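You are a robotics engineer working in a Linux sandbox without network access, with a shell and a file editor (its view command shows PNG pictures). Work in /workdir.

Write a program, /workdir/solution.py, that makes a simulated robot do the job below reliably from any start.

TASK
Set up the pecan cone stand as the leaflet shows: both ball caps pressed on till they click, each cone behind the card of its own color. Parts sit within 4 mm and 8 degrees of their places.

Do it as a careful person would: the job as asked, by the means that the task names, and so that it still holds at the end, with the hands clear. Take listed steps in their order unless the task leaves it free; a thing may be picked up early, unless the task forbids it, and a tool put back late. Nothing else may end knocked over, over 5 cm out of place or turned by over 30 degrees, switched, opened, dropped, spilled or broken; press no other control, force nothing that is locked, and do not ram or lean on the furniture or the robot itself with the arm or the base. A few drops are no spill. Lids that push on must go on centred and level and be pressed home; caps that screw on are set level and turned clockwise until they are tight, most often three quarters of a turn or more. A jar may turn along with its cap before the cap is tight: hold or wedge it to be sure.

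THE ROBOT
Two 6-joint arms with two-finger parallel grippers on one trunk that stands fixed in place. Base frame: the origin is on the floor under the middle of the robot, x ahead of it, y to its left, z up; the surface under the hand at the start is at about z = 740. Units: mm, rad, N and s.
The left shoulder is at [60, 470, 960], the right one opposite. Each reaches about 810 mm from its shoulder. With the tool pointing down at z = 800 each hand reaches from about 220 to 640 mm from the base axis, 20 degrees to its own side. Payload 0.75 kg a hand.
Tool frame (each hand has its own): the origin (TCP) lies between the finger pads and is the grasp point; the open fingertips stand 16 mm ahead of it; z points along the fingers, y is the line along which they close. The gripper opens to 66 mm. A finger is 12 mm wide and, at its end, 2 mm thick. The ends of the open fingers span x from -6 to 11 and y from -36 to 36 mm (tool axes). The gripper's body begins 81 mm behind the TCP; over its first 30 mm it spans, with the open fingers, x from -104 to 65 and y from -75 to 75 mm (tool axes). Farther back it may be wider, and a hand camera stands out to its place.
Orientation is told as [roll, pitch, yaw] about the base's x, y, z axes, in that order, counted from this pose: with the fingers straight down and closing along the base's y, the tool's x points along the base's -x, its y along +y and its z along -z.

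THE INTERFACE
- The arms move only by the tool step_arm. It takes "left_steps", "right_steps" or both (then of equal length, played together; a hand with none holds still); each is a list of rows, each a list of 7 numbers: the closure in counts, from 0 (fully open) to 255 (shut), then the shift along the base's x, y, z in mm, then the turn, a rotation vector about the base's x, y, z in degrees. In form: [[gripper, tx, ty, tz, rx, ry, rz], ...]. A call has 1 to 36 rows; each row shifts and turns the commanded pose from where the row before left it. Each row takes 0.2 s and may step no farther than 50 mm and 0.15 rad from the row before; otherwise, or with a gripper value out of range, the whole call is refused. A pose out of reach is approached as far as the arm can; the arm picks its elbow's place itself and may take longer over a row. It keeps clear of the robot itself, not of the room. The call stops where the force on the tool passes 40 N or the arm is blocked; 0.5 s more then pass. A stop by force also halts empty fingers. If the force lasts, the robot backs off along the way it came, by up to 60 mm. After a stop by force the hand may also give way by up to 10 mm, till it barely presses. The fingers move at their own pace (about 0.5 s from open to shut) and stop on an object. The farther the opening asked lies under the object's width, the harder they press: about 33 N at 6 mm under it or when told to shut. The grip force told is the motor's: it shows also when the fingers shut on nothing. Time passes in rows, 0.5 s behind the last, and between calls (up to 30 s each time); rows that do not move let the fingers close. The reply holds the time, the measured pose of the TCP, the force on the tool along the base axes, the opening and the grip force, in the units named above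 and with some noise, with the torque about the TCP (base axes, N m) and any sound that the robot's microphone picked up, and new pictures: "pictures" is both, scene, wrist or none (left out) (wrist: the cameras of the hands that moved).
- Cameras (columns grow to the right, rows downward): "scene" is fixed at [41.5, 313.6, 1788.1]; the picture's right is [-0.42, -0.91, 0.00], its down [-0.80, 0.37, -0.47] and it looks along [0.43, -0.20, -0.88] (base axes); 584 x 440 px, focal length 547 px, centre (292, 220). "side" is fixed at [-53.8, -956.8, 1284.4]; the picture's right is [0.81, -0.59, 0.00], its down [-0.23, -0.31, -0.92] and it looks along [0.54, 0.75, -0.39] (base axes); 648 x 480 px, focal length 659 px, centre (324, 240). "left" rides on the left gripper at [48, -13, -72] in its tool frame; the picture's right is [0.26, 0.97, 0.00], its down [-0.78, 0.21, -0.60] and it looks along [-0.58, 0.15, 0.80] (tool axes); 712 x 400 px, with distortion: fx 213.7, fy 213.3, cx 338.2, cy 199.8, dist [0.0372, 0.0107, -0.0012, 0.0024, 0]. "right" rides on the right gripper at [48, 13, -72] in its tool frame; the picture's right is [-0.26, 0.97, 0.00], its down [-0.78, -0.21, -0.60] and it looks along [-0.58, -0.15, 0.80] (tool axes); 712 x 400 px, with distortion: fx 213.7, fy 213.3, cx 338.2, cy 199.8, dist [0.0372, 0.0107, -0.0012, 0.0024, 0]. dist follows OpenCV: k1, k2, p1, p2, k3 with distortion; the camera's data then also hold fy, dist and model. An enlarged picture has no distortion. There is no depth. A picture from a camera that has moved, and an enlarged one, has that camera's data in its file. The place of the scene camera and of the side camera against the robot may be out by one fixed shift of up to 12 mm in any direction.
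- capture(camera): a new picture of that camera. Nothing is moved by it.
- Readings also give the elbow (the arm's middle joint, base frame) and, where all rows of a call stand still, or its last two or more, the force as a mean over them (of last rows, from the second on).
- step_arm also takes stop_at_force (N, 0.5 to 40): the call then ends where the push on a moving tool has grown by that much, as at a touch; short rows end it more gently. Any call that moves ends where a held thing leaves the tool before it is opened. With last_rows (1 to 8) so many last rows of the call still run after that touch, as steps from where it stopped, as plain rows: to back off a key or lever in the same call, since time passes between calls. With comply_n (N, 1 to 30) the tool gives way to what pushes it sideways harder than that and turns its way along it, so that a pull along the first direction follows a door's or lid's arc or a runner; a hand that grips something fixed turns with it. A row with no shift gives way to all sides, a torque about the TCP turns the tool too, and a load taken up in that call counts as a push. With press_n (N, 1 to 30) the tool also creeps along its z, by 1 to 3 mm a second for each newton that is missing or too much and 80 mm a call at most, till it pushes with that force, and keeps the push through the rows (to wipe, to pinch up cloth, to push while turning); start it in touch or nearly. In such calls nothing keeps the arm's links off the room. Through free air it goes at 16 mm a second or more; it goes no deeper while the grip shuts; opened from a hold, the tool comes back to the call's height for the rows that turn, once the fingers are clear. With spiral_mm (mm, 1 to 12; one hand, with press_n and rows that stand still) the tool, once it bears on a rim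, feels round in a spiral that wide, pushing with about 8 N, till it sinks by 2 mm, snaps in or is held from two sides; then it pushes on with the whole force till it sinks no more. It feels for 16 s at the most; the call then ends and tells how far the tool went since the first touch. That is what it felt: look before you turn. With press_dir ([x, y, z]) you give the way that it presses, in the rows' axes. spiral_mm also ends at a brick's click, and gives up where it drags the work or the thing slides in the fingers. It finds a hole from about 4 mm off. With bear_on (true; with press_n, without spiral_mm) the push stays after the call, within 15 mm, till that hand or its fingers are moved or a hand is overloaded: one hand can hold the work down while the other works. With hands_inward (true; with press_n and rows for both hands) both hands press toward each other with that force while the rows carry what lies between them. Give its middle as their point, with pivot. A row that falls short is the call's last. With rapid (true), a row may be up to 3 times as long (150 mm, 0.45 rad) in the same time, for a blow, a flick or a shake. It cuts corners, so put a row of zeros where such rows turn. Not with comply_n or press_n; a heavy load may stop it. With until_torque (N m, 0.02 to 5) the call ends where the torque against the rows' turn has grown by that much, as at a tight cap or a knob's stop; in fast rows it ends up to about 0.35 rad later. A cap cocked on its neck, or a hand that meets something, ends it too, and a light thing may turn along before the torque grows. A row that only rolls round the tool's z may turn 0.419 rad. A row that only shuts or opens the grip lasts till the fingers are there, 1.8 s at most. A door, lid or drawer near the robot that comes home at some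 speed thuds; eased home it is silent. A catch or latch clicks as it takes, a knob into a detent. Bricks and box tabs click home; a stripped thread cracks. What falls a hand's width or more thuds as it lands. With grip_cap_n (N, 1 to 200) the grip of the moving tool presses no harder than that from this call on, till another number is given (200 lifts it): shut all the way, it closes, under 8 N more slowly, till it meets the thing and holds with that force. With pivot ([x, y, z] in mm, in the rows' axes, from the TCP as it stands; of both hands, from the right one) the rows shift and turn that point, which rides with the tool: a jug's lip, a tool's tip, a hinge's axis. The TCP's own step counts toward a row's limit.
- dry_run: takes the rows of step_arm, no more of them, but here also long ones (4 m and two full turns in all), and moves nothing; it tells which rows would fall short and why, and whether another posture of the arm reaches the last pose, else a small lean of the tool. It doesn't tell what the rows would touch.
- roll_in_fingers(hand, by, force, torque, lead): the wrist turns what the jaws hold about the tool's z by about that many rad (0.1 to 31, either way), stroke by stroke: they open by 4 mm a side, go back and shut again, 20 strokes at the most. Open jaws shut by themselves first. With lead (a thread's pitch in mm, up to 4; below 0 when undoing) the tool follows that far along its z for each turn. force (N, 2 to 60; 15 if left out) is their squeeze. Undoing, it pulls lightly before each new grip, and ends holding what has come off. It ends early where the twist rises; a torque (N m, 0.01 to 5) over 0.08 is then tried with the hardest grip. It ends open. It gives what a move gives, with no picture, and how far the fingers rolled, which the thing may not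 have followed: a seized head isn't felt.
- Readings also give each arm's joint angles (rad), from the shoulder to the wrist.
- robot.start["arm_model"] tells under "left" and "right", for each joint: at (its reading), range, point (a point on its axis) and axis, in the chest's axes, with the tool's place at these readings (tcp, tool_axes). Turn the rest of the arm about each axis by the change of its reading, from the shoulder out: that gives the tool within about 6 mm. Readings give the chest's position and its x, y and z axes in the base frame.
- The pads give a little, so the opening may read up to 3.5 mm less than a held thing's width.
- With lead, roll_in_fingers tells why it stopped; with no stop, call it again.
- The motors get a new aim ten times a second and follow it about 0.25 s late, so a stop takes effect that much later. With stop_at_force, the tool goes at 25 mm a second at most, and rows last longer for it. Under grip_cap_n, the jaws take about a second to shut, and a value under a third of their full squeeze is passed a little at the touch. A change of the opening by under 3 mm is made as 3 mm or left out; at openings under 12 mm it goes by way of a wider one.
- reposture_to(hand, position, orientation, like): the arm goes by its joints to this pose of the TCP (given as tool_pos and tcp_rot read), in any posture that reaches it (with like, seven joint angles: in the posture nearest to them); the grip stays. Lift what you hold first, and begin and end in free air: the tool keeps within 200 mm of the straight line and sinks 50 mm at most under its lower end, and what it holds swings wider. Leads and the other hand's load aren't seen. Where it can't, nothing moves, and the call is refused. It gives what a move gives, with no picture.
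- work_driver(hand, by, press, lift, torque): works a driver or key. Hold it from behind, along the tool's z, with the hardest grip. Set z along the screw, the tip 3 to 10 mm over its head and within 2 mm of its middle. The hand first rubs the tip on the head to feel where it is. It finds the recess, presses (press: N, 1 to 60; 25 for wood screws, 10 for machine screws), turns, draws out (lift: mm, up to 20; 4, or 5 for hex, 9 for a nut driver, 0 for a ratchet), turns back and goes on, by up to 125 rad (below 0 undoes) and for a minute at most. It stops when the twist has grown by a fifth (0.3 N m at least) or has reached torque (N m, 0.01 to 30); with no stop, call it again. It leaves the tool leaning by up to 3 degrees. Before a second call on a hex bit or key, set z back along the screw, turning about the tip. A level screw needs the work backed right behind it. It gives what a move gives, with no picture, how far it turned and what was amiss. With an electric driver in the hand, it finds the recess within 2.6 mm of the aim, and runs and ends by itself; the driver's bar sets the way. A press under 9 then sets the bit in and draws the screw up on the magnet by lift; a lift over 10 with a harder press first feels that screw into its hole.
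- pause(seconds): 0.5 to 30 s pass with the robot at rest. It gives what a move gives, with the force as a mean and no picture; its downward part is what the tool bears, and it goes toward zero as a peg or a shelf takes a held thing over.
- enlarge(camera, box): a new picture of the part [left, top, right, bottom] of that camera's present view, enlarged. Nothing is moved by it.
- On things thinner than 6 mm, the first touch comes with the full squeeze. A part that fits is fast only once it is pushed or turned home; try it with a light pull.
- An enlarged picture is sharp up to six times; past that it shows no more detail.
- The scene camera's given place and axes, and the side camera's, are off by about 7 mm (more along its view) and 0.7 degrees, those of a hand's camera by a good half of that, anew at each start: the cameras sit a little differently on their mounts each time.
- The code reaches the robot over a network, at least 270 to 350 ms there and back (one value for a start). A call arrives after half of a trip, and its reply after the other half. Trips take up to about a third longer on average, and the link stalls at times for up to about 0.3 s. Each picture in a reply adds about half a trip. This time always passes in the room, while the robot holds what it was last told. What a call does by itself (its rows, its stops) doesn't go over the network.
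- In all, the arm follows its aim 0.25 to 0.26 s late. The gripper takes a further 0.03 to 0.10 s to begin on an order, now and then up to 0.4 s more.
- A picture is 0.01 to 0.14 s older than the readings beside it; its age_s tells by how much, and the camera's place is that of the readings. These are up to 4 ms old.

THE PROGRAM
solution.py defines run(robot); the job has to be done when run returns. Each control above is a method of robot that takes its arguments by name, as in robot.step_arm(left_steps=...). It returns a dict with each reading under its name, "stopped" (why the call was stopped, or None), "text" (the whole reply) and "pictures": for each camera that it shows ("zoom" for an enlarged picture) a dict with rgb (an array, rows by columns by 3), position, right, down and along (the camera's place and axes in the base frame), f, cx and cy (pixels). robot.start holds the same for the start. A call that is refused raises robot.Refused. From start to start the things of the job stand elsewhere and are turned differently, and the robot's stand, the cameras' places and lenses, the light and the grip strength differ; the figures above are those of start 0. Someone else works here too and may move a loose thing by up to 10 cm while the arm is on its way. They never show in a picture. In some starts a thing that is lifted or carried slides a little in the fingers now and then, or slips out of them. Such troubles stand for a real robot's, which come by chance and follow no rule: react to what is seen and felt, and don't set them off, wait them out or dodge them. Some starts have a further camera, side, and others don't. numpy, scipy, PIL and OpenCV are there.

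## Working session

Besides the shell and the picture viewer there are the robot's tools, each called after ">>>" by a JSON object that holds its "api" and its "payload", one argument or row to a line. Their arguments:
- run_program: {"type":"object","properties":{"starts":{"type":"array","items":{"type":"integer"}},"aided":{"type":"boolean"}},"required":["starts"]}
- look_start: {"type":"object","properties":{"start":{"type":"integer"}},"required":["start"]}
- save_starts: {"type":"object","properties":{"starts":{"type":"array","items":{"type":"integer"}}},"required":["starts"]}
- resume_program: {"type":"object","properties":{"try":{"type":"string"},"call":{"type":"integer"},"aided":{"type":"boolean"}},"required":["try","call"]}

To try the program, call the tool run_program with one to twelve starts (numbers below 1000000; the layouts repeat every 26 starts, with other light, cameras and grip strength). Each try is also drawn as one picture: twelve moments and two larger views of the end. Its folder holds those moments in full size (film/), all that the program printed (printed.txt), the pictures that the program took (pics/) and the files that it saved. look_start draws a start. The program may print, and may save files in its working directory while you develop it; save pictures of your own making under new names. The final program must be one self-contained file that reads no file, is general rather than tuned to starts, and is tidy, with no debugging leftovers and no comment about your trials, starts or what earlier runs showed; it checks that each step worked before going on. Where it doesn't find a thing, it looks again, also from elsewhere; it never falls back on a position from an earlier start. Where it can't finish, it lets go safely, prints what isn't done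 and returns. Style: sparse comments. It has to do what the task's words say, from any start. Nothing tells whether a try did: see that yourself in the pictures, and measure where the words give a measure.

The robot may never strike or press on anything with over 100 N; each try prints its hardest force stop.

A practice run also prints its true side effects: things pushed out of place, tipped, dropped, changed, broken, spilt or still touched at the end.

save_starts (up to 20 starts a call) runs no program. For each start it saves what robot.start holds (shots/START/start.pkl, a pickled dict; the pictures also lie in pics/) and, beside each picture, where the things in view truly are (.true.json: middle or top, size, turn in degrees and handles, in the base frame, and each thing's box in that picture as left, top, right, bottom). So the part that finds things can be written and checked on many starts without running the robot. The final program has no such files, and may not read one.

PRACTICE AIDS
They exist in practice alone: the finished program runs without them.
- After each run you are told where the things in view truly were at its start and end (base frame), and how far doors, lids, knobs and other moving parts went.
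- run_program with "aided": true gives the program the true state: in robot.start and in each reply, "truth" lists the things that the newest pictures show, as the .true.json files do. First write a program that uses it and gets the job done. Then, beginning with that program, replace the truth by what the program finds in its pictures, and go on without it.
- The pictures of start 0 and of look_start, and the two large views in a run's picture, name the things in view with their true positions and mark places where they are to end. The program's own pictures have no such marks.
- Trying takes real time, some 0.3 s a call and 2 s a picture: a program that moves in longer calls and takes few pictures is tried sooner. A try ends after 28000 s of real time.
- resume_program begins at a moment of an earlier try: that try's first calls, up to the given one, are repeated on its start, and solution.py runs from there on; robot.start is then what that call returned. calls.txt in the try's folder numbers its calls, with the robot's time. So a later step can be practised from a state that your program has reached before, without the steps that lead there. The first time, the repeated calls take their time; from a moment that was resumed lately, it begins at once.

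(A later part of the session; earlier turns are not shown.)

```bash
cd /workdir; cat src/g_motion.py src/h_plan.py
```

```text
# ---------------------------------------------------------------- getting about

CALIBRATION_VIEWS = (((420, -300, 960), 0, 0, 0), ((430, -250, 960), 90, 0, 0), ((430, -250, 960), -70, 0, 0),
                     ((450, -120, 960), -30, 30, 50), ((330, -120, 950), 50, 0, 0), ((400, -80, 950), 50, 35, 50),
                     ((300, -100, 950), 140, 20, 50), ((330, -330, 980), 20, 35, 30), ((400, -200, 960), 30, 30, 80),
                     ((380, -150, 980), -20, 15, 0), ((450, -200, 990), 110, 25, 20), ((350, -220, 970), 60, 40, 30))


def pointing(position, yaw=0.0, lean=0.0, toward=0.0):
    """A tool pose: fingers down, turned by yaw, then leaning toward a heading; in degrees."""
    return pose(rot(rz(rad(toward)) @ -Y * rad(lean)) @ rz(rad(yaw)) @ DOWN, position)


def grown_way(start, goal, clear):
    """A way through the joints' space, found by growing a tree of clear moves from either end; or None."""
    rng = np.random.default_rng(0)
    trees = [[start]], [[goal]]
    nearest = lambda tree, q: min(tree, key=lambda way: norm((way[-1] - q) * SWEEP))
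    for k in range(1200):
        toward = start + (goal - start) * rng.random(6) + rng.normal(size=6) * 0.45 - [0, 0.4, 0, 0, 0, 0]
        toward = np.clip(toward, LOW + 0.05, HIGH - 0.05)
        way = nearest(trees[k % 2], toward)
        q = way[-1] + (toward - way[-1]) * min(1, rng.uniform(30, 150) / norm((toward - way[-1]) * SWEEP))
        if clear(way[-1], q):
            trees[k % 2].append(way + [q])
            rest = nearest(trees[1 - k % 2], q)
            if clear(q, rest[-1]):
                way = (way + [q] + rest[::-1])[::-1 if k % 2 else 1]
                short = way[:1]
                while len(way) > 1:
                    way = way[next(i for i in range(len(way) - 1, 0, -1) if i == 1 or clear(way[0], way[i])):]
                    short.append(way[0])
                return short
    return None


class Cell(Scene):
    """The scene, with ways through it for the arms."""

    def __init__(self, robot):
        super().__init__(robot)
        self.table = body(0.0, 0.0, slices(((0, 1200), (-1200, 900), (600, TABLE))), pitch=5000)
        # the robot's own platform, and what lies to both sides of the work
        self.bounds = [body(margin, 0.0, slices(limits), pitch=5000) for margin, limits in (
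            (5.0, ((-300, 172), (-700, 700), (600, 835))), (-20.0, ((-300, 1200), (590, 900), (600, 2000))),
            (5.0, ((200, 1200), (-1200, -590), (600, 860))))]
        self.parks = {}

    def other(self, arm):
        return next(a for a in self.arms.values() if a is not arm)

    def room(self, arm, q, width, others, limit, load=None):
        """The least room, beyond their margins, between others and the arm at q with a load (shape and grip)."""
        T = arm.place(arm.ghosts, q, width)
        moving = arm.ghosts + ([Thing("load", T=T @ load[1], shape=load[0])] if load else [])
        apart = norm(np.array([m.middle for m in moving])[:, None] - [o.middle for o in others], axis=2)
        apart -= np.add.outer([m.shape.radius for m in moving], [o.shape.radius for o in others])
        for i, k in zip(*np.nonzero(apart < limit + 30)):
            margin = moving[i].margin + others[k].margin
            limit = min(limit, gap(moving[i], others[k], limit + margin) - margin)
        return limit

    def obstacles(self, *without):
        return [t for t in self.things if t not in without] + self.bounds + [self.table]

    def above(self, arm, q, height, inward=0):
        """The readings with the tool raised from where it is at q, and drawn in toward the shoulder."""
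        T = arm.place(arm.ghosts, q, arm.width)
        T[2, 3] = max(T[2, 3], height)
        toward = unit((shoulder(arm.side) - T[:3, 3]) * [1, 1, 0])
        ways = (arm.solve(pose(p=toward * d) @ T) for d in range(inward, inward + 200, 20))
        return next((way for way in ways if way is not None), q)

    def route(self, arm, goal, apart):
        """Joint readings to pass through on a clear way to goal, or None; there the arms are so far apart."""
        load = arm.held and (arm.held.shape, arm.grip)
        others = self.obstacles(arm.held) + self.other(arm).bodies
        room = lambda q, limit: self.room(arm, q, arm.width, others, limit, load)
        if self.room(arm, goal, arm.width, self.other(arm).bodies, apart, load) < apart:
            return None
        ends = [(q, room(q, 25)) for q in (arm.q, goal)]

        @cache
        def clear(a, b):
            a, b = np.array(a), np.array(b)
            length, gone = norm((b - a) * SWEEP), 0
            while gone < length:
                q = a + (b - a) * gone / length
                need = min(20, *(min(r - 2, 10) + 0.08 * norm((q - end) * SWEEP) for end, r in ends))
                spare = room(q, need + 40) - need
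                if spare < 0:
                    return False
                gone += spare + max(need, 5) * 0.7
            return True

        options = [[arm.q, goal]]
        for height in (830, 880, 930, 990, 1050, 1110):
            a, b = (self.above(arm, q, height) for q in (arm.q, goal))
            for inward in (0, 100, 200):
                via = [self.above(arm, q, height, inward) for q in (arm.q, goal)]
                options += [[arm.q, via[0], goal], [arm.q, via[1], goal], [arm.q, *via, goal], [arm.q, a, *via, b, goal]]
        for option in sorted(options, key=lambda o: norm(np.diff(o, axis=0) * SWEEP, axis=1).sum()):
            if all(clear(tuple(a), tuple(b)) for a, b in zip(option, option[1:])):
                return option
        return grown_way(arm.q, goal, lambda a, b: clear(tuple(a), tuple(b))) if apart < 10 else None

    def travel(self, arm, T, giving_way=True):
        """Takes the tool to T by a clear way; the other arm makes room if it has to."""
        if not arm.aim_known:
            arm.reset_aim()
        if norm(T[:3, 3] - arm.T[:3, 3]) > 80:
            arm.bias = np.zeros(6)
            arm.update()
        goal = arm.solve(T)
        if goal is None:
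            raise Trouble(f"out of the {arm.name} arm's reach")
        route = self.route(arm, goal, 30 if giving_way else 2)
        if route is None and giving_way:
            self.park(self.other(arm))
            route = self.route(arm, goal, 2)
        if route is None:
            raise Trouble(f"no clear way for the {arm.name} arm")
        arm.sweep(route)

    def park(self, arm):
        self.travel(arm, self.parks[arm.name], giving_way=False)

    def parking_places(self, arm):
        """Poses out of the way, those first that hide least of the table from the fixed cameras."""
        P = WORK_MIDDLE + np.c_[np.mgrid[-280:281:40, -480:481:40].reshape(2, -1).T, np.zeros(15 * 25)]
        places = []
        for heading in (-70, -40, -10, 20, 50) if arm.side > 0 else (-5, -25, -45):
            T = pointing(shoulder(arm.side) + rz(rad(heading)) @ [270, 0, 110], heading)
            arm.place(arm.ghosts, arm.solve(T), OPEN)
            hidden = sum((~in_sight(eye[:3, 3], P, arm.ghosts)).mean() * (1 if name == "scene" else 0.3)
                         for name, eye in self.fixed.items())
            places.append((hidden + 0.0002 * arm.side * heading, T))
        return [T for _, T in sorted(places, key=lambda place: place[0])]

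    def overview(self, camera):
        views = [self.snap(camera, round_about(np.array([500, y, TABLE]), (260, 200))) for y in (300, 20, -270)]
        for view in views:
            view.doubt = (12.0, 0.5)
        return views

    def survey(self):
        """Finds the kit, and calibrates the cameras and the arms on it."""
        places = {name: self.parking_places(arm) for name, arm in self.arms.items()}
        views = []
        for turn in (1, 0):
            self.parks = {name: some[0 if turn else -1] for name, some in places.items()}
            for name, arm in self.arms.items():
                self.travel(arm, self.parks[name])
            views += self.overview("scene")
            self.gather(views[-3:])
            if len(self.lost) < 4:
                break
        if len(self.lost) > 9:
            raise Trouble("the kit isn't to be seen")
        self.parks = {name: some[0] for name, some in places.items()}
        views = self.calibrate(views)
        self.find_edge(views)
        for thing in [t for t in self.things if t.on is None]:
            traces = [Trace(view, self.family(thing), self.things) for view in views]
            if max(quality([trace], thing) * (len(trace) > 10) for trace in traces) < 0.6 or support(traces) < 0.4:
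                self.lose(thing)
        self.gather(views)
        self.look_about()
        return True

    def look_about(self):
        """Searches the table for lost parts with the hands' cameras, first where such a part last was."""
        wanted = lambda: [group[0] for group in self.lost if group[0].kind != "leaflet"]
        spots = [np.array([x, y, TABLE]) for x in (340, 520, 700) for y in (-390, -130, 130, 390)]
        while wanted() and spots:
            spot = spots.pop(np.argmin([norm(spot - wanted()[0].middle) for spot in spots]))
            arm = self.arms["left" if spot[1] > 0 else "right"]
            ahead = unit((spot - shoulder(arm.side)) * [1, 1, 0])
            heading = deg(np.arctan2(ahead[1], ahead[0]))
            lean = np.clip((norm(spot - shoulder(arm.side)) - 420) / 10, 0, 30)
            with suppress(Trouble):
                self.travel(arm, pointing(spot - (40 + 5 * lean) * ahead + 240 * Z, heading, lean, heading))
                self.gather([self.snap(arm.name, round_about(spot, 150))], spot, (160, 190))

    def calibrate(self, views):
        fits = {name: Calibration(arm) for name, arm in self.arms.items()}
        freedoms = [*fits.values(), Freedom(self.things, sliding(15, 0.8), WORK_MIDDLE)]
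        freedoms += [self.freedom(thing, 5) for thing in self.things if thing.on is None]
        marks = [t for t in self.things if t.kind != "leaflet"]
        freedoms.append(Freedom(views, spread(9, 0.7), views[0].eye))
        traces = [Trace(view, marks) for view in views]
        doubt = refine(traces, freedoms, (5, 4, 3))
        for k, (name, arm) in enumerate(self.arms.items()):
            fit, own = fits[name], slice(k * len(ERRORS), (k + 1) * len(ERRORS))
            for (x, y, z), yaw, lean, toward in CALIBRATION_VIEWS:
                if len(fit.readings) == 8:
                    break
                try:
                    self.travel(arm, pointing((x, y if arm.side > 0 else 80 - y, z), arm.side * yaw, lean, arm.side * toward))
                except Trouble:
                    continue
                view = self.snap(name, apply(self.lens(name).T, [(-100, -93, 100), (110, 30, 100)]))
                J, expected = fit.slopes(arm.q), view.T
                S = J @ doubt[own, own] @ J.T + spread(2.5, 0.5) ** 2 + spread((12, 12, 0), 0) ** 2 * (not fit.readings)
                free = Freedom([view] + view.screens, 1.3 * np.linalg.cholesky(S), view.eye)
                search([Trace(view, marks)], free, 1500)
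                trace = Trace(view, marks)
                refine([trace], [free], (5, 4, 3, 2))
                if support([trace]) > 0.55:
                    eye = expected[:3, 3]
                    freedoms.append(Freedom([view], spread(0.4, 0.08), eye, untwist(view.T @ inv(expected), eye)))
                    fit.readings[view] = arm.q
                    traces.append(trace)
                    doubt = refine(traces, freedoms, (3, 2))
            self.park(arm)
            if len(fit.readings) < 5:
                raise Trouble(f"the {name} arm couldn't be calibrated")
        for camera in self.fixed.keys() - {"scene"}:
            some = [Trace(view, marks) for view in self.overview(camera)]
            free = Freedom([trace.view for trace in some], spread(10, 0.7), self.fixed[camera][:3, 3])
            search(some, free, 1500)
            refine(some, [free], (5, 4, 3, 2))
            if support(some) > 0.6:
                freedoms.append(free)
                traces += some
        views = [trace.view for trace in traces]
        refine([Trace(view, marks) for view in views], freedoms, (3, 2, 2))
        self.fixed = {view.camera: view.T for view in views if view.camera in self.fixed}
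        return views


# ---------------------------------------------------------------- holds

def pinch(point, closing, approach):
    R = np.column_stack([np.cross(closing, approach), closing, approach])
    return pose(R, point - R @ TIP)


class Grips:
    """The ways to hold a kind of thing, as tool poses in its frame; turns leave the thing looking the same."""

    def __init__(self, kind, closing, width, opening, rise, points, leans, turns=1, past=0.0, force=200):
        self.closing, self.width, self.opening, self.rise, self.force = closing, width, opening, rise, force
        self.turns = np.array([at(yaw=2 * np.pi * k / turns) for k in range(turns)])
        hand, thing = arm_bodies(1)[2], Thing(kind)
        poses, costs = [], []
        for point, cost in points:
            for lean in rad(leans):
                approach = rot(closing * lean) @ -Z
                lift = 5 * abs(np.sin(lean)) * (point[2] < 5)
                for sense in (1, -1):
                    hand.T = pinch(np.array(point) + past * approach + lift * Z, sense * closing, approach)
                    if gap(hand, thing, 10) > 6:
                        poses.append(hand.T)
                        costs.append(cost + 0.6 * lean ** 2)
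        self.poses, self.costs = np.array(poses), np.array(costs)


def both_ways(most, step):
    return np.arange(-most, most + 1, step)


LIFTS = {
    "board": Grips("board", X, 10, 22, 50, [((0, 5, 66), 0), ((0, 25, 88), 0.3), ((0, -20, 66), 0.3)], both_ways(50, 10)),
    "shelf": Grips("shelf", Y, 54, 66, 30, [((0, 0, 2.5), 0)], both_ways(40, 10), turns=2),
    "cap": Grips("cap", Y, 23.6, 36, 35, [((0, 0, 10.9), 0)], range(0, 51, 10), turns=24, past=4),
    "cone": Grips("cone", Y, 41, 58, 40, [((0, 0, 95), 0)], range(20, 111, 10), turns=24, past=5, force=12),
    "post": Grips("post", Y, 18, 32, 40, [((0, 0, 60), 0)], range(0, 91, 10), turns=24, past=5),
    "sign": Grips("sign", Y, 16, 34, 35, [((x, 0, 26), abs(x) / 40) for x in (-50, -25, 0, 25, 50)], both_ways(60, 15)),
    "card": Grips("card", Y, 2, 14, 25, [((0, 0, 34), 0)], both_ways(30, 10))}
LIFTS["sign"].turns = LIFTS["shelf"].turns
SLIDES = {
    "base": Grips("base", X, 10.4, 17.5, 35, [((u, v, 9), abs(v) / 200) for u in (-122.8, 122.8) for v in (-36, 0, 62)],
                  both_ways(45, 15)),
    "sign": Grips("sign", Y, 16, 40, 35, [((x, 0, 24), abs(x) / 200) for x in (-112, -70, 70, 112)], both_ways(60, 15))}


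def strain(arm, T):
    """How near to their limits tool poses bring the joints; infinite beyond them."""
    q = inverse(arm.side, T) - arm.errors[:6]
    spare = np.minimum(q - LOW, HIGH - q)
    return np.where(spare.min(-1) > 0.04, 6 * (np.maximum(0.4 - spare, 0) ** 2).sum(-1), np.inf)


class Stances:
    """What it costs an arm to hold a thing at each of many poses, by grip and turn; room is checked on demand."""

    def __init__(self, cell, arm, thing, poses, grips, rise, extra=0.0):
        self.cell, self.arm, self.thing, self.poses, self.grips, self.rise = cell, arm, thing, np.array(poses), grips, rise
        self.holds = grips.turns[None] @ grips.poses[:, None]
        tools = self.poses[0] @ self.holds
        fit = (abs(tools[..., 2, 1]) < 0.3) & (tools[..., 2, 2] < 0.2)
        crooked = 6 * tools[fit][:, 2, 1] ** 2
        tools = self.poses[:, None] @ self.holds[fit]
        self.cost = np.full((len(poses),) + fit.shape, np.inf)
        self.cost[:, fit] = (strain(arm, tools) + strain(arm, raised(tools, rise + 8))) / 2 + crooked
        self.cost += np.reshape(extra, (-1, 1, 1)) + grips.costs[:, None] / 2
        self.best, self.checked = self.cost.min(2), set()

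    def hold(self, p, g):
        return self.holds[g, self.cost[p, g].argmin()]

    def confirm(self, p, g):
        """Whether the best turn for this pose and grip is known to have room; else its cost is put right."""
        key = p, g, self.cost[p, g].argmin()
        if key in self.checked:
            return True
        self.checked.add(key)
        self.cost[key] += self.cell.crowding(self.arm, self.thing, self.poses[p] @ self.holds[key[1:]], self.grips, self.rise)
        self.best[p, g] = self.cost[p, g].min()
        return False


def resting(x, y, yaw, level=TABLE):
    """Many poses on a level."""
    T = np.zeros(np.shape(x) + (4, 4)) + at(z=level)
    T[..., 0, 0], T[..., 0, 1], T[..., 0, 3] = np.cos(yaw), -np.sin(yaw), x
    T[..., 1, 0], T[..., 1, 1], T[..., 1, 3] = np.sin(yaw), np.cos(yaw), y
    return T


def footprint(thing, poses):
    """For many poses of a thing, points that cover what it takes up of the table."""
    P = np.vstack(thing.shape.corners)
    outline = P[ConvexHull(apply(poses[0], P)[:, :2]).vertices]
    rim = np.vstack([np.linspace(a, b, int(norm(b - a) / 14) + 1, endpoint=False)
                     for a, b in zip(outline, np.roll(outline, 1, 0))])
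    P = np.vstack([rim[::k] * share + outline.mean(0) * (1 - share) for k, share in ((1, 1), (2, 0.7), (3, 0.4), (9, 0.1))])
    return P @ poses[:, :2, :3].transpose(0, 2, 1) + poses[:, None, :2, 3]


def floor_room(prints, things):
    """The least distance on the table between each footprint and the things."""
    free = np.ones((600, 400), np.uint8)
    cells = lambda P: np.round((P + [0, 900]) / 3).astype(np.int32)
    for thing in things:
        for corners in thing.shape.corners:
            cv2.fillConvexPoly(free, cv2.convexHull(cells(apply(thing.T, corners)[:, :2])), 0)
    cell = np.clip(cells(prints), 0, [399, 599])
    return 3 * np.minimum(cv2.distanceTransform(free, cv2.DIST_L2, 5), 99)[cell[..., 1], cell[..., 0]].min(-1)


# ---------------------------------------------------------------- plans

class Planner(Cell):
    """Works out which arm takes a thing how, and where it goes next."""

    def __init__(self, robot):
        super().__init__(robot)
        # tool poses at which something went wrong in the present step
        self.setbacks = []

    def crowding(self, arm, thing, tool, grips, rise):
        """What the lack of room for the open hand costs at a tool pose and above it, and what a setback there does."""
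        others, room = self.obstacles(thing)[:-1], 12.0
        least = -2.5 * (thing is arm.held) - 3.0 * (thing.kind == "card")
        for height in (0, rise / 2, rise):
            q = arm.solve(raised(tool, height))
            if q is None:
                return np.inf
            room = self.room(arm, q, grips.opening, others, room)
            if room < least or any(gap(part, self.table, 20) < part.margin for part in arm.ghosts[2:4]):
                return np.inf
        again = sum(norm(untwist(tool @ inv(T), T[:3, 3]) * [1, 1, 0.2, 100, 100, 100]) < 14 for T in self.setbacks)
        return (1 - room / 12) ** 2 + 0.8 * again

    def stances(self, thing, poses, rise=0.0, extra=0.0):
        grips = LIFTS[thing.kind]
        return [Stances(self, arm, thing, poses, grips, max(rise, grips.rise), extra) for arm in self.arms.values()]

    def direct(self, starts, ends):
        """The cheapest carry by one arm: cost, arm, hold, and the pose of the thing at its end."""
        for _ in range(3000):
            costs = np.array([a.best[0] + b.best for a, b in zip(starts, ends)])
            k, p, g = np.unravel_index(costs.argmin(), costs.shape)
            if costs[k, p, g] == np.inf:
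                break
            if starts[k].confirm(0, g) and ends[k].confirm(p, g):
                return costs[k, p, g], starts[k].arm, starts[k].hold(0, g), ends[k].poses[p]
        return np.inf, None, None, None

    def by_table(self, starts, stops, ends):
        """The cheapest carry to a stop from which another carry leads to the end; given like a direct one."""
        for _ in range(3000):
            first, second = (np.hstack([a.best[0] + b.best for a, b in zip(some, stops)]) for some in (starts, ends))
            costs = first.min(1) + second.min(1)
            p = costs.argmin()
            if costs[p] == np.inf:
                break
            (k, g), (j, h) = (divmod(leg[p].argmin(), leg.shape[1] // 2) for leg in (first, second))
            if starts[k].confirm(0, g) and ends[j].confirm(0, h) and stops[k].confirm(p, g) and stops[j].confirm(p, h):
                return costs[p], starts[k].arm, starts[k].hold(0, g), stops[k].poses[p]
        return np.inf, None, None, None

    def by_hand(self, thing, starts, ends):
        """The cheapest way from hand to hand: cost, giver, its hold, the pose of the thing, and the taker's hold."""
        x, y, z, yaw = np.mgrid[290:400:50, -140:61:100, 1010:1071:60, 0:360:30].reshape(4, -1)
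        poses = resting(x, y, rad(yaw))
        poses[:, 2, 3] = z
        grips = copy(LIFTS[thing.kind])
        grips.turns = grips.turns[:1]
        air = [Stances(self, arm, thing, poses, grips, 10) for arm in self.arms.values()]
        costs = np.array([(starts[k].best[0] + air[k].best)[:, :, None] + (ends[1 - k].best[0] + air[1 - k].best)[:, None]
                          for k in (0, 1)])
        tips = grips.poses[:, :3, :3] @ TIP + grips.poses[:, :3, 3]
        costs[..., norm(tips[:, None] - tips, axis=2) < 40] = np.inf
        for _ in range(1500):
            k, p, g, h = np.unravel_index(costs.argmin(), costs.shape)
            if costs[k, p, g, h] == np.inf:
                break
            for some, index, part in ((starts[k], g, costs[k, :, g]), (ends[1 - k], h, costs[k, :, :, h])):
                before = some.best[0, index]
                if not some.confirm(0, index):
                    part += some.best[0, index] - before
                    break
            else:
                giver, taker = air[k].arm, air[1 - k].arm
                q, other = giver.solve(poses[p] @ grips.poses[g]), taker.solve(poses[p] @ grips.poses[h])
                if q is not None and other is not None:
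                    giver.place(giver.ghosts, q, grips.opening)
                    if min(gap(a, b, 15) for a in giver.ghosts[:3] for b in self.hand_at(taker, other, grips.opening)) < 15:
                        costs[:, :, g, h] = np.inf
                    elif min(self.room(taker, other, grips.opening, giver.ghosts + self.obstacles(thing), 5),
                             self.room(giver, q, grips.opening, self.obstacles(thing), 5, (thing.shape, inv(grips.poses[g])))) >= 5:
                        return costs[k, p, g, h], giver, starts[k].hold(0, g), poses[p], (grips.poses[g], grips.poses[h])
                costs[k, p, g, h] = np.inf
        return np.inf, None, None, None, None

    def hand_at(self, arm, q, width):
        arm.place(arm.ghosts, q, width)
        return arm.ghosts[:3]

    def stops(self, thing, keep_clear=()):
        poses, extra = self.free_spots(thing, keep_clear)
        return self.stances(thing, poses, extra=extra)

    def free_spots(self, thing, keep_clear=()):
        """Poses in which a thing can be laid down on the table, or a shelf on the other one, and what each costs."""
        rest, period = thing.rests[0]
        x, y, yaw = np.mgrid[int(self.edge):660:18, -440:441:22, 0:period:15].reshape(3, -1)
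        poses = resting(x, y, rad(yaw)) @ rest
        prints = footprint(thing, poses)
        room = floor_room(prints, self.obstacles(*self.family(thing))[:-1] + list(keep_clear))
        extra = np.where(room > 14, (np.maximum(45 - room, 0) / 30) ** 2, np.inf)
        extra += np.where(prints[..., 0].min(1) > self.edge + 6, 0, np.inf)
        extra += norm(poses[:, :2, 3] - thing.T[:2, 3], axis=1) / 1500
        for other in self.all("shelf") * (thing.kind == "shelf"):
            if other is not thing and self.family(other) == [other] and other.on is None:
                # set off to one side, so that the fingers can't catch both
                tops = np.array([other.T @ at(y=y, z=10) for y in (-11, 11)])
                clear = floor_room(footprint(thing, tops), keep_clear) > 10
                poses, extra = np.vstack([poses, tops]), np.r_[extra, np.where(clear, -1.0, np.inf)]
        pick = np.argsort(extra)[:min(np.isfinite(extra).sum(), 2500)]
        if not len(pick):
            raise Trouble(f"there is no room to lay the {thing} down")
        return poses[pick], extra[pick]

    def way_over_table(self, thing, worth, movable=()):
        """Poses through which a thing can be slid to where worth, a cost of poses, is least."""
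        here = np.r_[thing.T[:2, 3], yaw_of(thing.T)]
        steps = np.mgrid[-24:5, -16:17, 0:36]
        nodes = steps.reshape(3, -1).T * [15, 15, rad(10)] + here
        poses = resting(*nodes.T)
        start = np.flatnonzero(~steps.any(0).ravel())[0]
        prints = footprint(thing, poses)
        room = floor_room(prints, self.obstacles(thing, *movable)[:-1])
        toll = 1 + (np.maximum(28 - room, 0) / 8) ** 2
        for other in movable:
            toll += {"shelf": 0.3, "cap": 1.0}.get(other.kind, 4.0) * (floor_room(prints, [other]) < 14)
        free = np.flatnonzero((room >= min(9, room[start] - 1)) & (nodes[:, 0] >= min(self.edge + 60, here[0])))
        tools = poses[free, None] @ SLIDES[thing.kind].poses
        holdable = np.zeros((len(nodes), 2 * tools.shape[1]), bool)
        holdable[free] = np.hstack([np.isfinite(strain(arm, tools)) for arm in self.arms.values()])
        links = []
        for step in np.delete(np.mgrid[-1:2, -1:2, -1:2].reshape(3, -1).T, 13, 0):
            ahead = np.ravel_multi_index((np.array(np.unravel_index(free, steps.shape[1:])).T + step).T, steps.shape[1:],
                                         mode=("clip", "clip", "wrap"))
            ok = (holdable[free] & holdable[ahead]).any(1) & (ahead != free)
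            links.append(np.c_[free, ahead, 0.02 * norm(step) * (toll[free] + toll[ahead]) / 2][ok])
        a, b, length = np.vstack(links).T
        graph = csr_array((length, (a.astype(np.int32), b.astype(np.int32))), shape=(len(nodes),) * 2)
        costs, before = dijkstra(graph, indices=start, return_predecessors=True)
        reached = np.isfinite(costs)
        costs[reached] += worth(poses[reached]) + 0.15 * toll[reached]
        costs[start] -= 0.3
        way = [costs.argmin()]
        if costs[way[0]] == np.inf:
            return None
        while way[0] != start:
            way.insert(0, before[way[0]])
        return poses[way]
```

```bash
cd /workdir; cat src/i_skill.py src/j_job.py
```

```text
# ---------------------------------------------------------------- handling

# how far the hand may run ahead of a thing that it slides
LEAD = np.array([7, 7, 0, 0, 0, rad(5)])


def surroundings(thing, margin):
    P = apply(thing.T, np.vstack(thing.shape.corners))
    return np.array(slices(np.c_[P.min(0) - margin, P.max(0) + margin]))


class Handler(Planner):
    """Takes things up, passes them on, slides them and lays them down."""

    def sight(self, cameras, P, focus):
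        for thing, sure in zip(focus, self.look(cameras, P, focus)):
            if sure < 0.45:
                raise Trouble(f"the {thing} isn't to be seen where it should be")

    def line_up(self, arm, target, points, tolerance, look=None):
        """Brings points that ride with the tool over their places; look, on the way, puts the target right."""
        for attempt in range(6):
            arm.descend(target(), (0.7, 0.45, 0.33)[min(attempt, 2)])
            miss = arm.miss(target(), points)
            if look and attempt == 0:
                look()
            elif norm(miss[:, :2], axis=1).max() < tolerance * (1 + 0.2 * attempt) and abs(miss[:, 2]).max() < 1.5:
                return

    def grasp(self, arm, thing, hold, grips, opening=None):
        arm.set_fingers(opening or grips.opening)
        above = lambda: raised(thing.T @ hold, grips.rise)
        self.travel(arm, above())
        close = self.snap(arm.name, np.vstack([round_about(apply(thing.T @ hold, TIP), 65), surroundings(thing, 25)]))
        sure, = self.fit([close], {thing: 5})
        for moved in self.review([close] + [self.snap(camera, round_about(thing.middle, 210)) for camera in self.fixed], thing):
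            raise Trouble(f"the {moved} isn't where it was")
        if sure < 0.45:
            raise Trouble(f"the {thing} isn't to be seen where it should be")
        self.line_up(arm, above, [TIP], 1.0)
        arm.move(thing.T @ hold, speed=8)
        self.shut_on(arm, thing, hold, grips)

    def shut_on(self, arm, thing, hold, grips):
        slip = untwist(inv(arm.T) @ thing.T @ hold, TIP) * [1, 0, 1, 0, 1, 0]
        arm.set_fingers(0, grips.force)
        if not -4.5 < arm.width - grips.width < 3:
            raise Trouble(f"the fingers missed the {thing}")
        arm.least_width = 0.7 * arm.width - 0.2
        arm.hold(thing, twist(slip, TIP) @ inv(hold))

    def take(self, arm, thing, hold):
        grips = LIFTS[thing.kind]
        self.grasp(arm, thing, hold, grips)
        arm.move(raised(arm.T, 13), speed=4)
        arm.move(raised(arm.T, grips.rise - 10), speed=10)

    def let_go(self, arm, grips):
        arm.held = None
        arm.set_fingers(grips.opening)
        arm.move(raised(arm.T, grips.rise), speed=10)

    def best_stance(self, arm, poses, rise, extra=0.0):
        """Of these poses for the held thing and of the turns that leave it looking the same, takes the handiest."""
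        grips = copy(LIFTS[arm.held.kind])
        grips.poses, grips.costs = inv(arm.grip)[None], np.zeros(1)
        stances = Stances(self, arm, arm.held, poses, grips, max(rise, grips.rise), extra)
        while stances.best.min() < np.inf:
            p = stances.best.argmin()
            if stances.confirm(p, 0):
                arm.hold(arm.held, inv(stances.hold(p, 0)))
                return poses[p]
        raise Trouble(f"the {arm.held} sits awkwardly in the fingers")

    def watch_held(self, arm, P, others=(), play=3):
        self.sight([arm.name, *self.fixed], P, {arm.held: play, **{t: play for t in others}})

    def lay(self, arm, T):
        thing = arm.held
        self.best_stance(arm, [T], 0)
        tool = lambda height: raised(T, height) @ inv(arm.grip)
        self.travel(arm, tool(25))
        P = surroundings(Thing(thing.kind, T=T), 35)
        self.watch_held(arm, P)
        self.line_up(arm, lambda: tool(12), [TIP], 2.0)
        arm.move(tool(-2), speed=4)
        thing.T, thing.on = T, None
        for under in self.all(thing.kind):
            if norm(T[:3, 3] - raised(under.T, 10)[:3, 3]) < 15 and T[2, 3] > under.T[2, 3] + 5:
                thing.sit(under, inv(under.T) @ raised(at(*T[:2, 3], TABLE, yaw_of(T)), 10), sliding(1.5, 0.8))
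        self.let_go(arm, LIFTS[thing.kind])
        self.sight([arm.name], P, {thing: 5})

    def back_off(self, arm):
        """Gets a hand clear of what it was working on; it keeps what it has lifted."""
        thing = arm.held
        if arm.has_dropped:
            self.lose(thing)
            arm.held = None
        elif thing and thing.kind in SLIDES and thing.T[2, 3] < TABLE + 4:
            thing.T, thing.on, arm.held = at(*thing.T[:2, 3], TABLE, yaw_of(thing.T)), None, None
        if arm.closure == 255 and not arm.held:
            arm.set_fingers(arm.width + 8)
        if arm.T[2, 3] < 1000:
            arm.sweep([arm.q, self.above(arm, arm.q, arm.T[2, 3] + 45)], speed=8)

    def recover(self):
        """Gets both hands out of the way, and looks where everything is."""
        arms = sorted(self.arms.values(), key=lambda arm: arm.held is not None)
        for arm in arms:
            self.back_off(arm)
        for arm in arms + arms[:1]:
            with suppress(Trouble):
                self.park(arm)
        views = [view for camera in self.fixed for view in self.overview(camera)]
        self.review(views)
        self.gather(views)
        self.look_about()

    def hand_over(self, giver, T, holds):
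        """Takes the held thing to T, where the other hand takes it over."""
        thing, taker, grips = giver.held, self.other(giver), LIFTS[giver.held.kind]
        given, taken = holds
        turn = min(grips.turns, key=lambda turn: norm(turn @ inv(giver.grip) - given))
        giver.hold(thing, giver.grip @ inv(turn))
        self.travel(giver, T @ inv(giver.grip))
        taker.set_fingers(grips.opening)
        before = lambda: backed(thing.T @ taken, 45)
        self.travel(taker, before(), giving_way=False)
        P = round_about(thing.middle, 130)
        self.sight([taker.name, giver.name], P, {thing: 3})
        self.line_up(taker, before, [TIP], 1.5)
        taker.move(thing.T @ taken, speed=8)
        self.shut_on(taker, thing, taken, grips)
        giver.held = None
        giver.set_fingers(grips.opening)
        giver.move(backed(giver.T, 60), speed=12)
        self.park(giver)

    def slide(self, thing, way):
        """Slides a thing along as much of the way as one hold allows."""
        grips = SLIDES[thing.kind]
        options = [Stances(self, arm, thing, way, grips, grips.rise) for arm in self.arms.values()]
        while True:
            costs = np.array([stances.best for stances in options])
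            lasting = np.isfinite(costs.cumsum(1))
            gains = np.where(lasting, 1 - 0.25 * np.minimum(costs, 3), 0).sum(1)
            k, g = np.unravel_index(gains.argmax(), gains.shape)
            count = lasting[k, :, g].sum()
            if count < 2:
                raise Trouble(f"there is no hold to slide the {thing} by")
            if all(options[k].confirm(p, g) for p in range(count)):
                break
        arm = options[k].arm
        self.grasp(arm, thing, grips.poses[g], grips)
        lead = np.zeros(6)
        for first in range(1, count, 3):
            part = way[first:min(first + 3, count)]
            arm.move(*(twist(lead, T[:3, 3]) @ T @ inv(arm.grip) for T in part), speed=8)
            self.set_level(arm, thing)
            lead = np.clip(0.5 * lead + 0.7 * untwist(part[-1] @ inv(thing.T), thing.T[:3, 3]), -LEAD, LEAD)
        arm.move(arm.T)
        arm.held, thing.on = None, None
        self.let_go(arm, grips)
        self.sight([arm.name, "scene"], surroundings(thing, 20), {thing: 5})

    def set_level(self, arm, thing):
        """Looks where a thing has got to that is held but lies on the table."""
        thing.T, thing.on, arm.held = at(*thing.T[:2, 3], TABLE, yaw_of(thing.T)), None, None
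        self.sight([arm.name, "scene"], surroundings(thing, 20), {thing: 10})
        arm.hold(thing, inv(arm.T) @ thing.T)

    def swing(self, thing):
        """Turns a thing that lies too far across the arms' way to be held, by shutting the fingers on it askew."""
        grips = SLIDES[thing.kind]
        for skew in rad([15, -15, 25, -25, 35, -35]):
            swung = np.array([twist(np.r_[0, 0, 0, skew * Z], apply(thing.T @ hold, TIP)) @ thing.T for hold in grips.poses])
            room = floor_room(footprint(thing, swung), self.obstacles(thing)[:-1])
            for arm in self.arms.values():
                costs = strain(arm, swung @ grips.poses) + grips.costs
                for g in np.argsort(costs):
                    tool = swung[g] @ grips.poses[g]
                    if costs[g] < 2 and room[g] > 10 and self.crowding(arm, thing, tool, grips, grips.rise) < np.inf:
                        self.grasp(arm, thing, inv(thing.T) @ tool, grips, OPEN)
                        arm.hold(thing, inv(grips.poses[g]))
                        self.set_level(arm, thing)
                        thing.on = None
                        return self.let_go(arm, grips)
        raise Trouble(f"the {thing} is out of reach")


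# ---------------------------------------------------------------- the job

# for each kind: how deep it goes onto or into its place, how well it has to be lined up, and its play when there
FITS = {"board": (10, 0.8, spread((0.4, 0.5, 0.3), (0.2, 0.6, 0.3))),
        "shelf": (22, 1.0, spread((0.8, 0.5, 0.4), (0.3, 0.2, 0.3))),
        "cap": (12, 0.9, spread((0.8, 0.6, 1.0), 0.1)),
        "cone": (73, 1.0, spread((0.8, 0.8, 1.0), (2.0, 2.0, 0.1))),
        "post": (12, 0.9, spread((0.8, 0.6, 0.5), (0.6, 0.6, 0.1))),
        "sign": (14, 1.0, spread((1.2, 0.8, 0.5), (1.0, 0.2, 0.4))),
        "card": (10, 0.8, spread((0.4, 0.4, 0.7), (2.5, 0.5, 0.5)))}
# the cones leave no room for the hand right above a card, so it goes in leaning forward
CARD_LEAN = rad(11.5)


class Place:
    """Where a part belongs: on a point of one or two parts that are put up before it."""

    def __init__(self, name, kind, paint, *bearers):
        self.name, self.kind, self.paint, self.bearers, self.thing = name, kind, paint, bearers, None
        self.seat = at(*np.mean([apply(place.seat, point) for place, point in bearers], 0)) if bearers else np.eye(4)
        self.ground = bearers[0][0].ground if bearers else self

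    def goal(self):
        points = [apply(place.thing.T, point) for place, point in self.bearers]
        along = points[1] - points[0] if len(points) == 2 else self.bearers[0][0].thing.T[:3, 0]
        return at(*np.mean(points, 0), np.arctan2(along[1], along[0]))

    def entry(self):
        return self.goal() @ pose(rx(CARD_LEAN)) if self.kind == "card" else self.goal()

    def holds(self, thing, slack=1.0):
        """Whether a thing sits well in this place."""
        point, lean = (np.array([0, 0, 5.0]), 9) if self.kind == "card" else (thing.shape.middle, 5)
        off = norm(apply(thing.T, point) - apply(self.goal(), point))
        high = abs(apply(thing.T, thing.shape.ends)[:, 2] - self.goal()[2, 3]).max()
        return off < 3.2 * slack and high < 2.8 * slack and (deg(tilt_of(thing.T)) < lean * slack or self.kind == "cap")


def leaflet_steps():
    """The base, and the places in the order of the leaflet."""
    base, ends = Place("base", "base", None), (("left", -END), ("right", END))
    rows = [(paint, COLOURS[paint]) for paint in ("blue", "green", "red")]
    boards = [Place(f"{end} end board", "board", None, (base, (u, 14, 6))) for end, u in ends]
    on_boards = lambda name, kind, point: [Place(f"{end} {name}", kind, None, (board, point))
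                                           for (end, _), board in zip(ends, boards)]
    front = Place("front shelf", "shelf", None, *((board, (0, -36, 82)) for board in boards))
    back = Place("back shelf", "shelf", None, *((board, (0, 36, 110)) for board in boards))
    caps, posts = on_boards("ball cap", "cap", (0, -36, 92)), on_boards("sign post", "post", (0, 36, 120))
    cones = lambda row, shelf: [Place(f"{paint} {row} cone", "cone", paint, (shelf, (u, 0, -63))) for paint, u in rows]
    sign = Place("sign", "sign", None, *((post, (0, 0, 71)) for post in posts))
    cards = [Place(f"{paint} card", "card", paint, (base, (u, -72, 6))) for paint, u in rows]
    return base, [*boards, front, back, *caps, *cones("back", back), *posts, sign, *cones("front", front), *cards]


class Job(Handler):
    def __init__(self, robot):
        super().__init__(robot)
        self.ground, self.places = leaflet_steps()
        self.troubles = 0

    @property
    def base(self):
        return self.ground.thing

    def loose(self, kind, paint):
        """The parts that aren't put up yet and have nothing lying on them."""
        return [t for t in self.things if t.kind == kind and paint in (None, t.paint)
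                and all(t is not place.thing for place in self.places) and self.family(t) == [t]]

    def site_cost(self, poses):
        """How hard it would be to put the stand up with its base at each of the poses."""
        rack = self.all("rack")[0]
        near = min(self.arms.values(), key=lambda arm: norm(shoulder(arm.side) - rack.middle))
        overhang = self.edge - footprint(self.base, poses)[..., 0].min(1)
        costs = np.where((overhang < 55) & (poses[:, 0, 3] < 480), np.maximum(overhang, 0) / 60, np.inf)
        for place in self.places:
            if place.kind in ("board", "card", "shelf", "sign") and np.isfinite(costs).any():
                arm, grips, ok = near if place.kind in ("board", "card") else self.other(near), LIFTS[place.kind], costs < 9
                costs[ok] += Stances(self, arm, None, poses[ok] @ place.seat, grips, grips.rise).best.min(1)
                costs[~ok] = np.inf
        return costs

    def bring_base(self):
        """Does the next move that gets the base to where both arms can work on it; tells whether it is there."""
        self.empty_hands()
        if not self.all("base") or not self.all("rack"):
            raise Trouble("the base or the rack of parts isn't to be found")
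        self.ground.thing = self.all("base")[0]
        movable = [t for t in self.things if t.kind in ("shelf", "cap", "cone")]
        way = self.way_over_table(self.base, self.site_cost, movable)
        if way is None:
            raise Trouble("there is no way to get the base within reach")
        if len(way) == 1:
            return True
        prints = footprint(self.base, way[1:])
        blocking = [t for t in movable if floor_room(prints, [t]).min() < 10]
        if not blocking:
            self.slide(self.base, way)
            return False
        plans = []
        for thing in [self.family(t)[-1] for t in blocking]:
            place = next(p for p in self.places if p.kind == thing.kind and p.paint in (None, thing.paint))
            stops = self.stops(thing, [Thing("base", T=T) for T in way])
            plans.append((*self.by_table(self.stances(thing, [thing.T]), stops, self.stances(thing, [way[-1] @ place.seat])), thing))
        cost, arm, hold, stop, thing = min(plans, key=lambda plan: plan[0])
        if cost == np.inf:
            raise Trouble(f"the {thing} can't be got out of the way of the base")
        self.take(arm, thing, hold)
        self.lay(arm, stop)
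        return False

    def fill(self, place):
        """Does the next move that gets a part to its place; tells whether it is there."""
        if self.base not in self.things:
            raise Trouble("the stand isn't to be found")
        for arm in self.arms.values():
            if arm.held and self.troubles % 2:
                return self.put_up(arm, place)
        self.empty_hands()
        rise = FITS[place.kind][0] + 8
        options = [(t, self.stances(t, [t.T]), self.stances(t, [place.entry()], rise))
                   for t in self.loose(place.kind, place.paint)]
        if not options:
            raise Trouble(f"there is no part for the {place.name}")
        cost, arm, hold, _, thing = min(((*self.direct(starts, ends), t) for t, starts, ends in options), key=lambda p: p[0])
        if cost < np.inf:
            self.take(arm, thing, hold)
            return self.put_up(arm, place)
        for thing, starts, ends in options:
            cost, arm, hold, meeting, holds = self.by_hand(thing, starts, ends)
            if cost < np.inf:
                self.take(arm, thing, hold)
                self.hand_over(arm, meeting, holds)
                return self.put_up(self.other(arm), place)
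        for thing, starts, ends in options:
            cost, arm, hold, stop = self.by_table(starts, self.stops(thing), ends)
            if cost < np.inf:
                self.take(arm, thing, hold)
                self.lay(arm, stop)
                return False
        if place.kind not in SLIDES:
            raise Trouble(f"the {thing} can't be got to its place")
        worth = lambda poses: 3 * np.min([some.best.min(1) for some in self.stances(thing, poses)], 0)
        way = self.way_over_table(thing, worth)
        if way is None or len(way) == 1:
            self.swing(thing)
        else:
            self.slide(thing, way)
        return False

    def put_up(self, arm, place):
        thing, ground, (depth, tolerance, play) = arm.held, place.ground.thing, FITS[place.kind]
        self.best_stance(arm, [place.entry()], depth + 8)
        tool = lambda height: raised(place.entry(), height) @ inv(arm.grip)
        self.travel(arm, tool(depth + 15))
        P = surroundings(Thing(thing.kind, T=raised(place.goal(), depth / 2)), 30)
        self.watch_held(arm, P, [ground])
        if place.kind == "cone":
            depth = 25
            arm.move(tool(depth + 20), speed=8)
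        ends = lambda: apply(arm.grip, thing.shape.ends)
        under = lambda height: arm.miss(tool(height), ends())[:, 2]
        look = lambda: self.watch_held(arm, P, [ground], 2)
        for attempt in range(18):
            self.line_up(arm, lambda: tool(depth + 3), ends(), tolerance, look if attempt % 3 == 0 else None)
            arm.move(tool(depth - (4.5 if place.kind == "card" else 6)), speed=2.5)
            if under(depth).min() > 2.2 and self.seat(arm, place, look):
                break
            for _ in range(3):
                arm.move(raised(arm.T, 3 + max(under(depth + 3).max(), 3)), speed=4)
                if under(depth + 3).max() < 0:
                    break
        else:
            raise Trouble(f"the {thing} doesn't go in")
        snapped = place.kind != "cap" or self.press_home(arm)
        thing.sit(ground, place.seat, play, (0, 0, FITS[place.kind][0]))
        if place.kind == "cap":
            thing.T = place.goal()
        self.let_go(arm, LIFTS[thing.kind])
        if not snapped:
            self.press_cap(arm, place)
        self.sight([arm.name, *self.fixed], P, {thing: 3})
        if place.holds(thing):
            place.thing = thing
        return place.thing is not None

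    def seat(self, arm, place, look):
        """Takes a part that has entered its place all the way down; tells whether it got there."""
        thing, goal = arm.held, place.goal()
        if place.kind == "cone":
            arm.move(raised(goal, 1) @ inv(arm.grip), speed=5)
            return True
        if place.kind == "card":
            goal = goal @ pose(rx(CARD_LEAN / 2))
            arm.hold(thing, arm.grip @ twist(np.r_[0, 0, 0, -CARD_LEAN / 2, 0, 0], thing.pivot))
        arm.move(raised(goal, -2) @ inv(arm.grip), speed=5)
        if place.kind == "cap":
            return thing.T[2, 3] < goal[2, 3] + 5
        for force in (3,) if place.kind == "card" else (4, 7, 11):
            arm.push(force, force, force, 0, 0)
            if thing.T[2, 3] < goal[2, 3] + 1:
                break
        look()
        return place.holds(thing, 1.3)

    def press_home(self, arm):
        """Bears down harder and harder till a cap snaps on, or the fingers slide; tells whether it snapped."""
        lowest = arm.T[2, 3] - 4.5
        for force in (9, 13, 16, 19, 22, 25, 28):
            if arm.snapped or arm.T[2, 3] < lowest:
                break
            arm.push(force, force, force)
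        snapped = arm.snapped
        arm.push(0, 0)
        return snapped

    def press_cap(self, arm, place):
        """Presses a cap that sits on its peg with the tips of the fingers."""
        arm.set_fingers(7)
        tool = lambda height: pose(arm.T[:3, :3], apply(place.goal(), (0, 0, 23 + height)) - arm.T[:3, :3] @ TIP)
        self.line_up(arm, lambda: tool(6), [TIP], 1.0)
        arm.move(tool(-1), speed=2.5)
        snapped = self.press_home(arm)
        arm.move(raised(arm.T, 25), speed=10)
        if not snapped:
            raise Trouble(f"the {place.name} doesn't click")

    def set_aside(self, arm):
        """Lays the held thing on the table; what doesn't stand by itself goes back into the rack."""
        thing, rack = arm.held, Place("rack", "rack", None)
        if thing.kind in ("board", "card") and self.all("rack"):
            rack.thing = self.all("rack")[0]
            self.put_up(arm, Place("rack", thing.kind, thing.paint, (rack, thing.home)))
        else:
            poses, extra = self.free_spots(thing)
            self.lay(arm, self.best_stance(arm, poses, 0, extra))

    def empty_hands(self):
        for arm in self.arms.values():
            if arm.held:
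                self.set_aside(arm)

    def persist(self, move, *arguments):
        """Repeats a move, recovering from what goes wrong, till it tells that its step is done."""
        self.troubles, self.setbacks, upset = 0, [], False
        for _ in range(20):
            try:
                if upset:
                    self.recover()
                upset = False
                if move(*arguments):
                    return
            except (Trouble, self.robot.Refused) as trouble:
                print(f"{trouble}; looking again")
                self.troubles, upset = self.troubles + 1, True
                self.setbacks += [arm.T for arm in self.arms.values()]
                if self.troubles > 8:
                    raise
        raise Trouble("many moves led nowhere")

    def inspect(self):
        """Looks the stand over from its front, and frees the places whose parts are amiss; tells whether none is."""
        arm = min(self.arms.values(), key=lambda arm: apply(inv(self.base.T), shoulder(arm.side))[1])
        self.park(self.other(arm))
        toward = deg(yaw_of(self.base.T)) + 90
        for back, lean in ((-230, 50), (-180, 35), (-130, 15)):
            with suppress(Trouble):
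                self.travel(arm, pointing(apply(self.base.T, (0, back, 350 + back)), toward, lean, toward))
                break
        P = round_about(self.base.T[:3, 3], 130, 245)
        views = [self.snap(camera, P) for camera in (arm.name, *self.fixed)]
        self.park(arm)
        views += [self.snap(camera, P) for camera in self.fixed]
        self.fit(views, {self.base: 2})
        for place in self.places:
            thing = place.thing
            others = [t for t in self.things if t is not thing]
            sure = quality([Trace(view, [thing], others) for view in views], thing)
            missing = sure < 0.25 and share_shown(views, [thing], others) > 0.3
            if missing or sure > 0.6 and not place.holds(thing, 1.2):
                print(f"the {place.name} is out of place")
                place.thing = None
                if missing:
                    self.lose(thing)
        return all(place.thing for place in self.places)

    def assemble(self):
        self.persist(self.survey)
        self.persist(self.bring_base)
        for _ in range(3):
            for place in self.places:
                if not place.thing:
                    self.persist(self.fill, place)
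            if self.inspect():
                return

    def stand_down(self):
        """Lets go of everything and gets the hands clear."""
        for arm in self.arms.values():
            with suppress(Trouble, self.robot.Refused):
                self.back_off(arm)
                if arm.held:
                    self.set_aside(arm)
        for arm in self.arms.values():
            with suppress(Trouble, self.robot.Refused):
                self.park(arm)


def run(robot):
    job = Job(robot)
    try:
        job.assemble()
    except (Trouble, robot.Refused) as trouble:
        print(f"giving up: {trouble}")
        job.stand_down()
    undone = [place.name for place in job.places if not place.thing]
    print("not done: " + ", ".join(undone) if undone else "the stand is set up")
```

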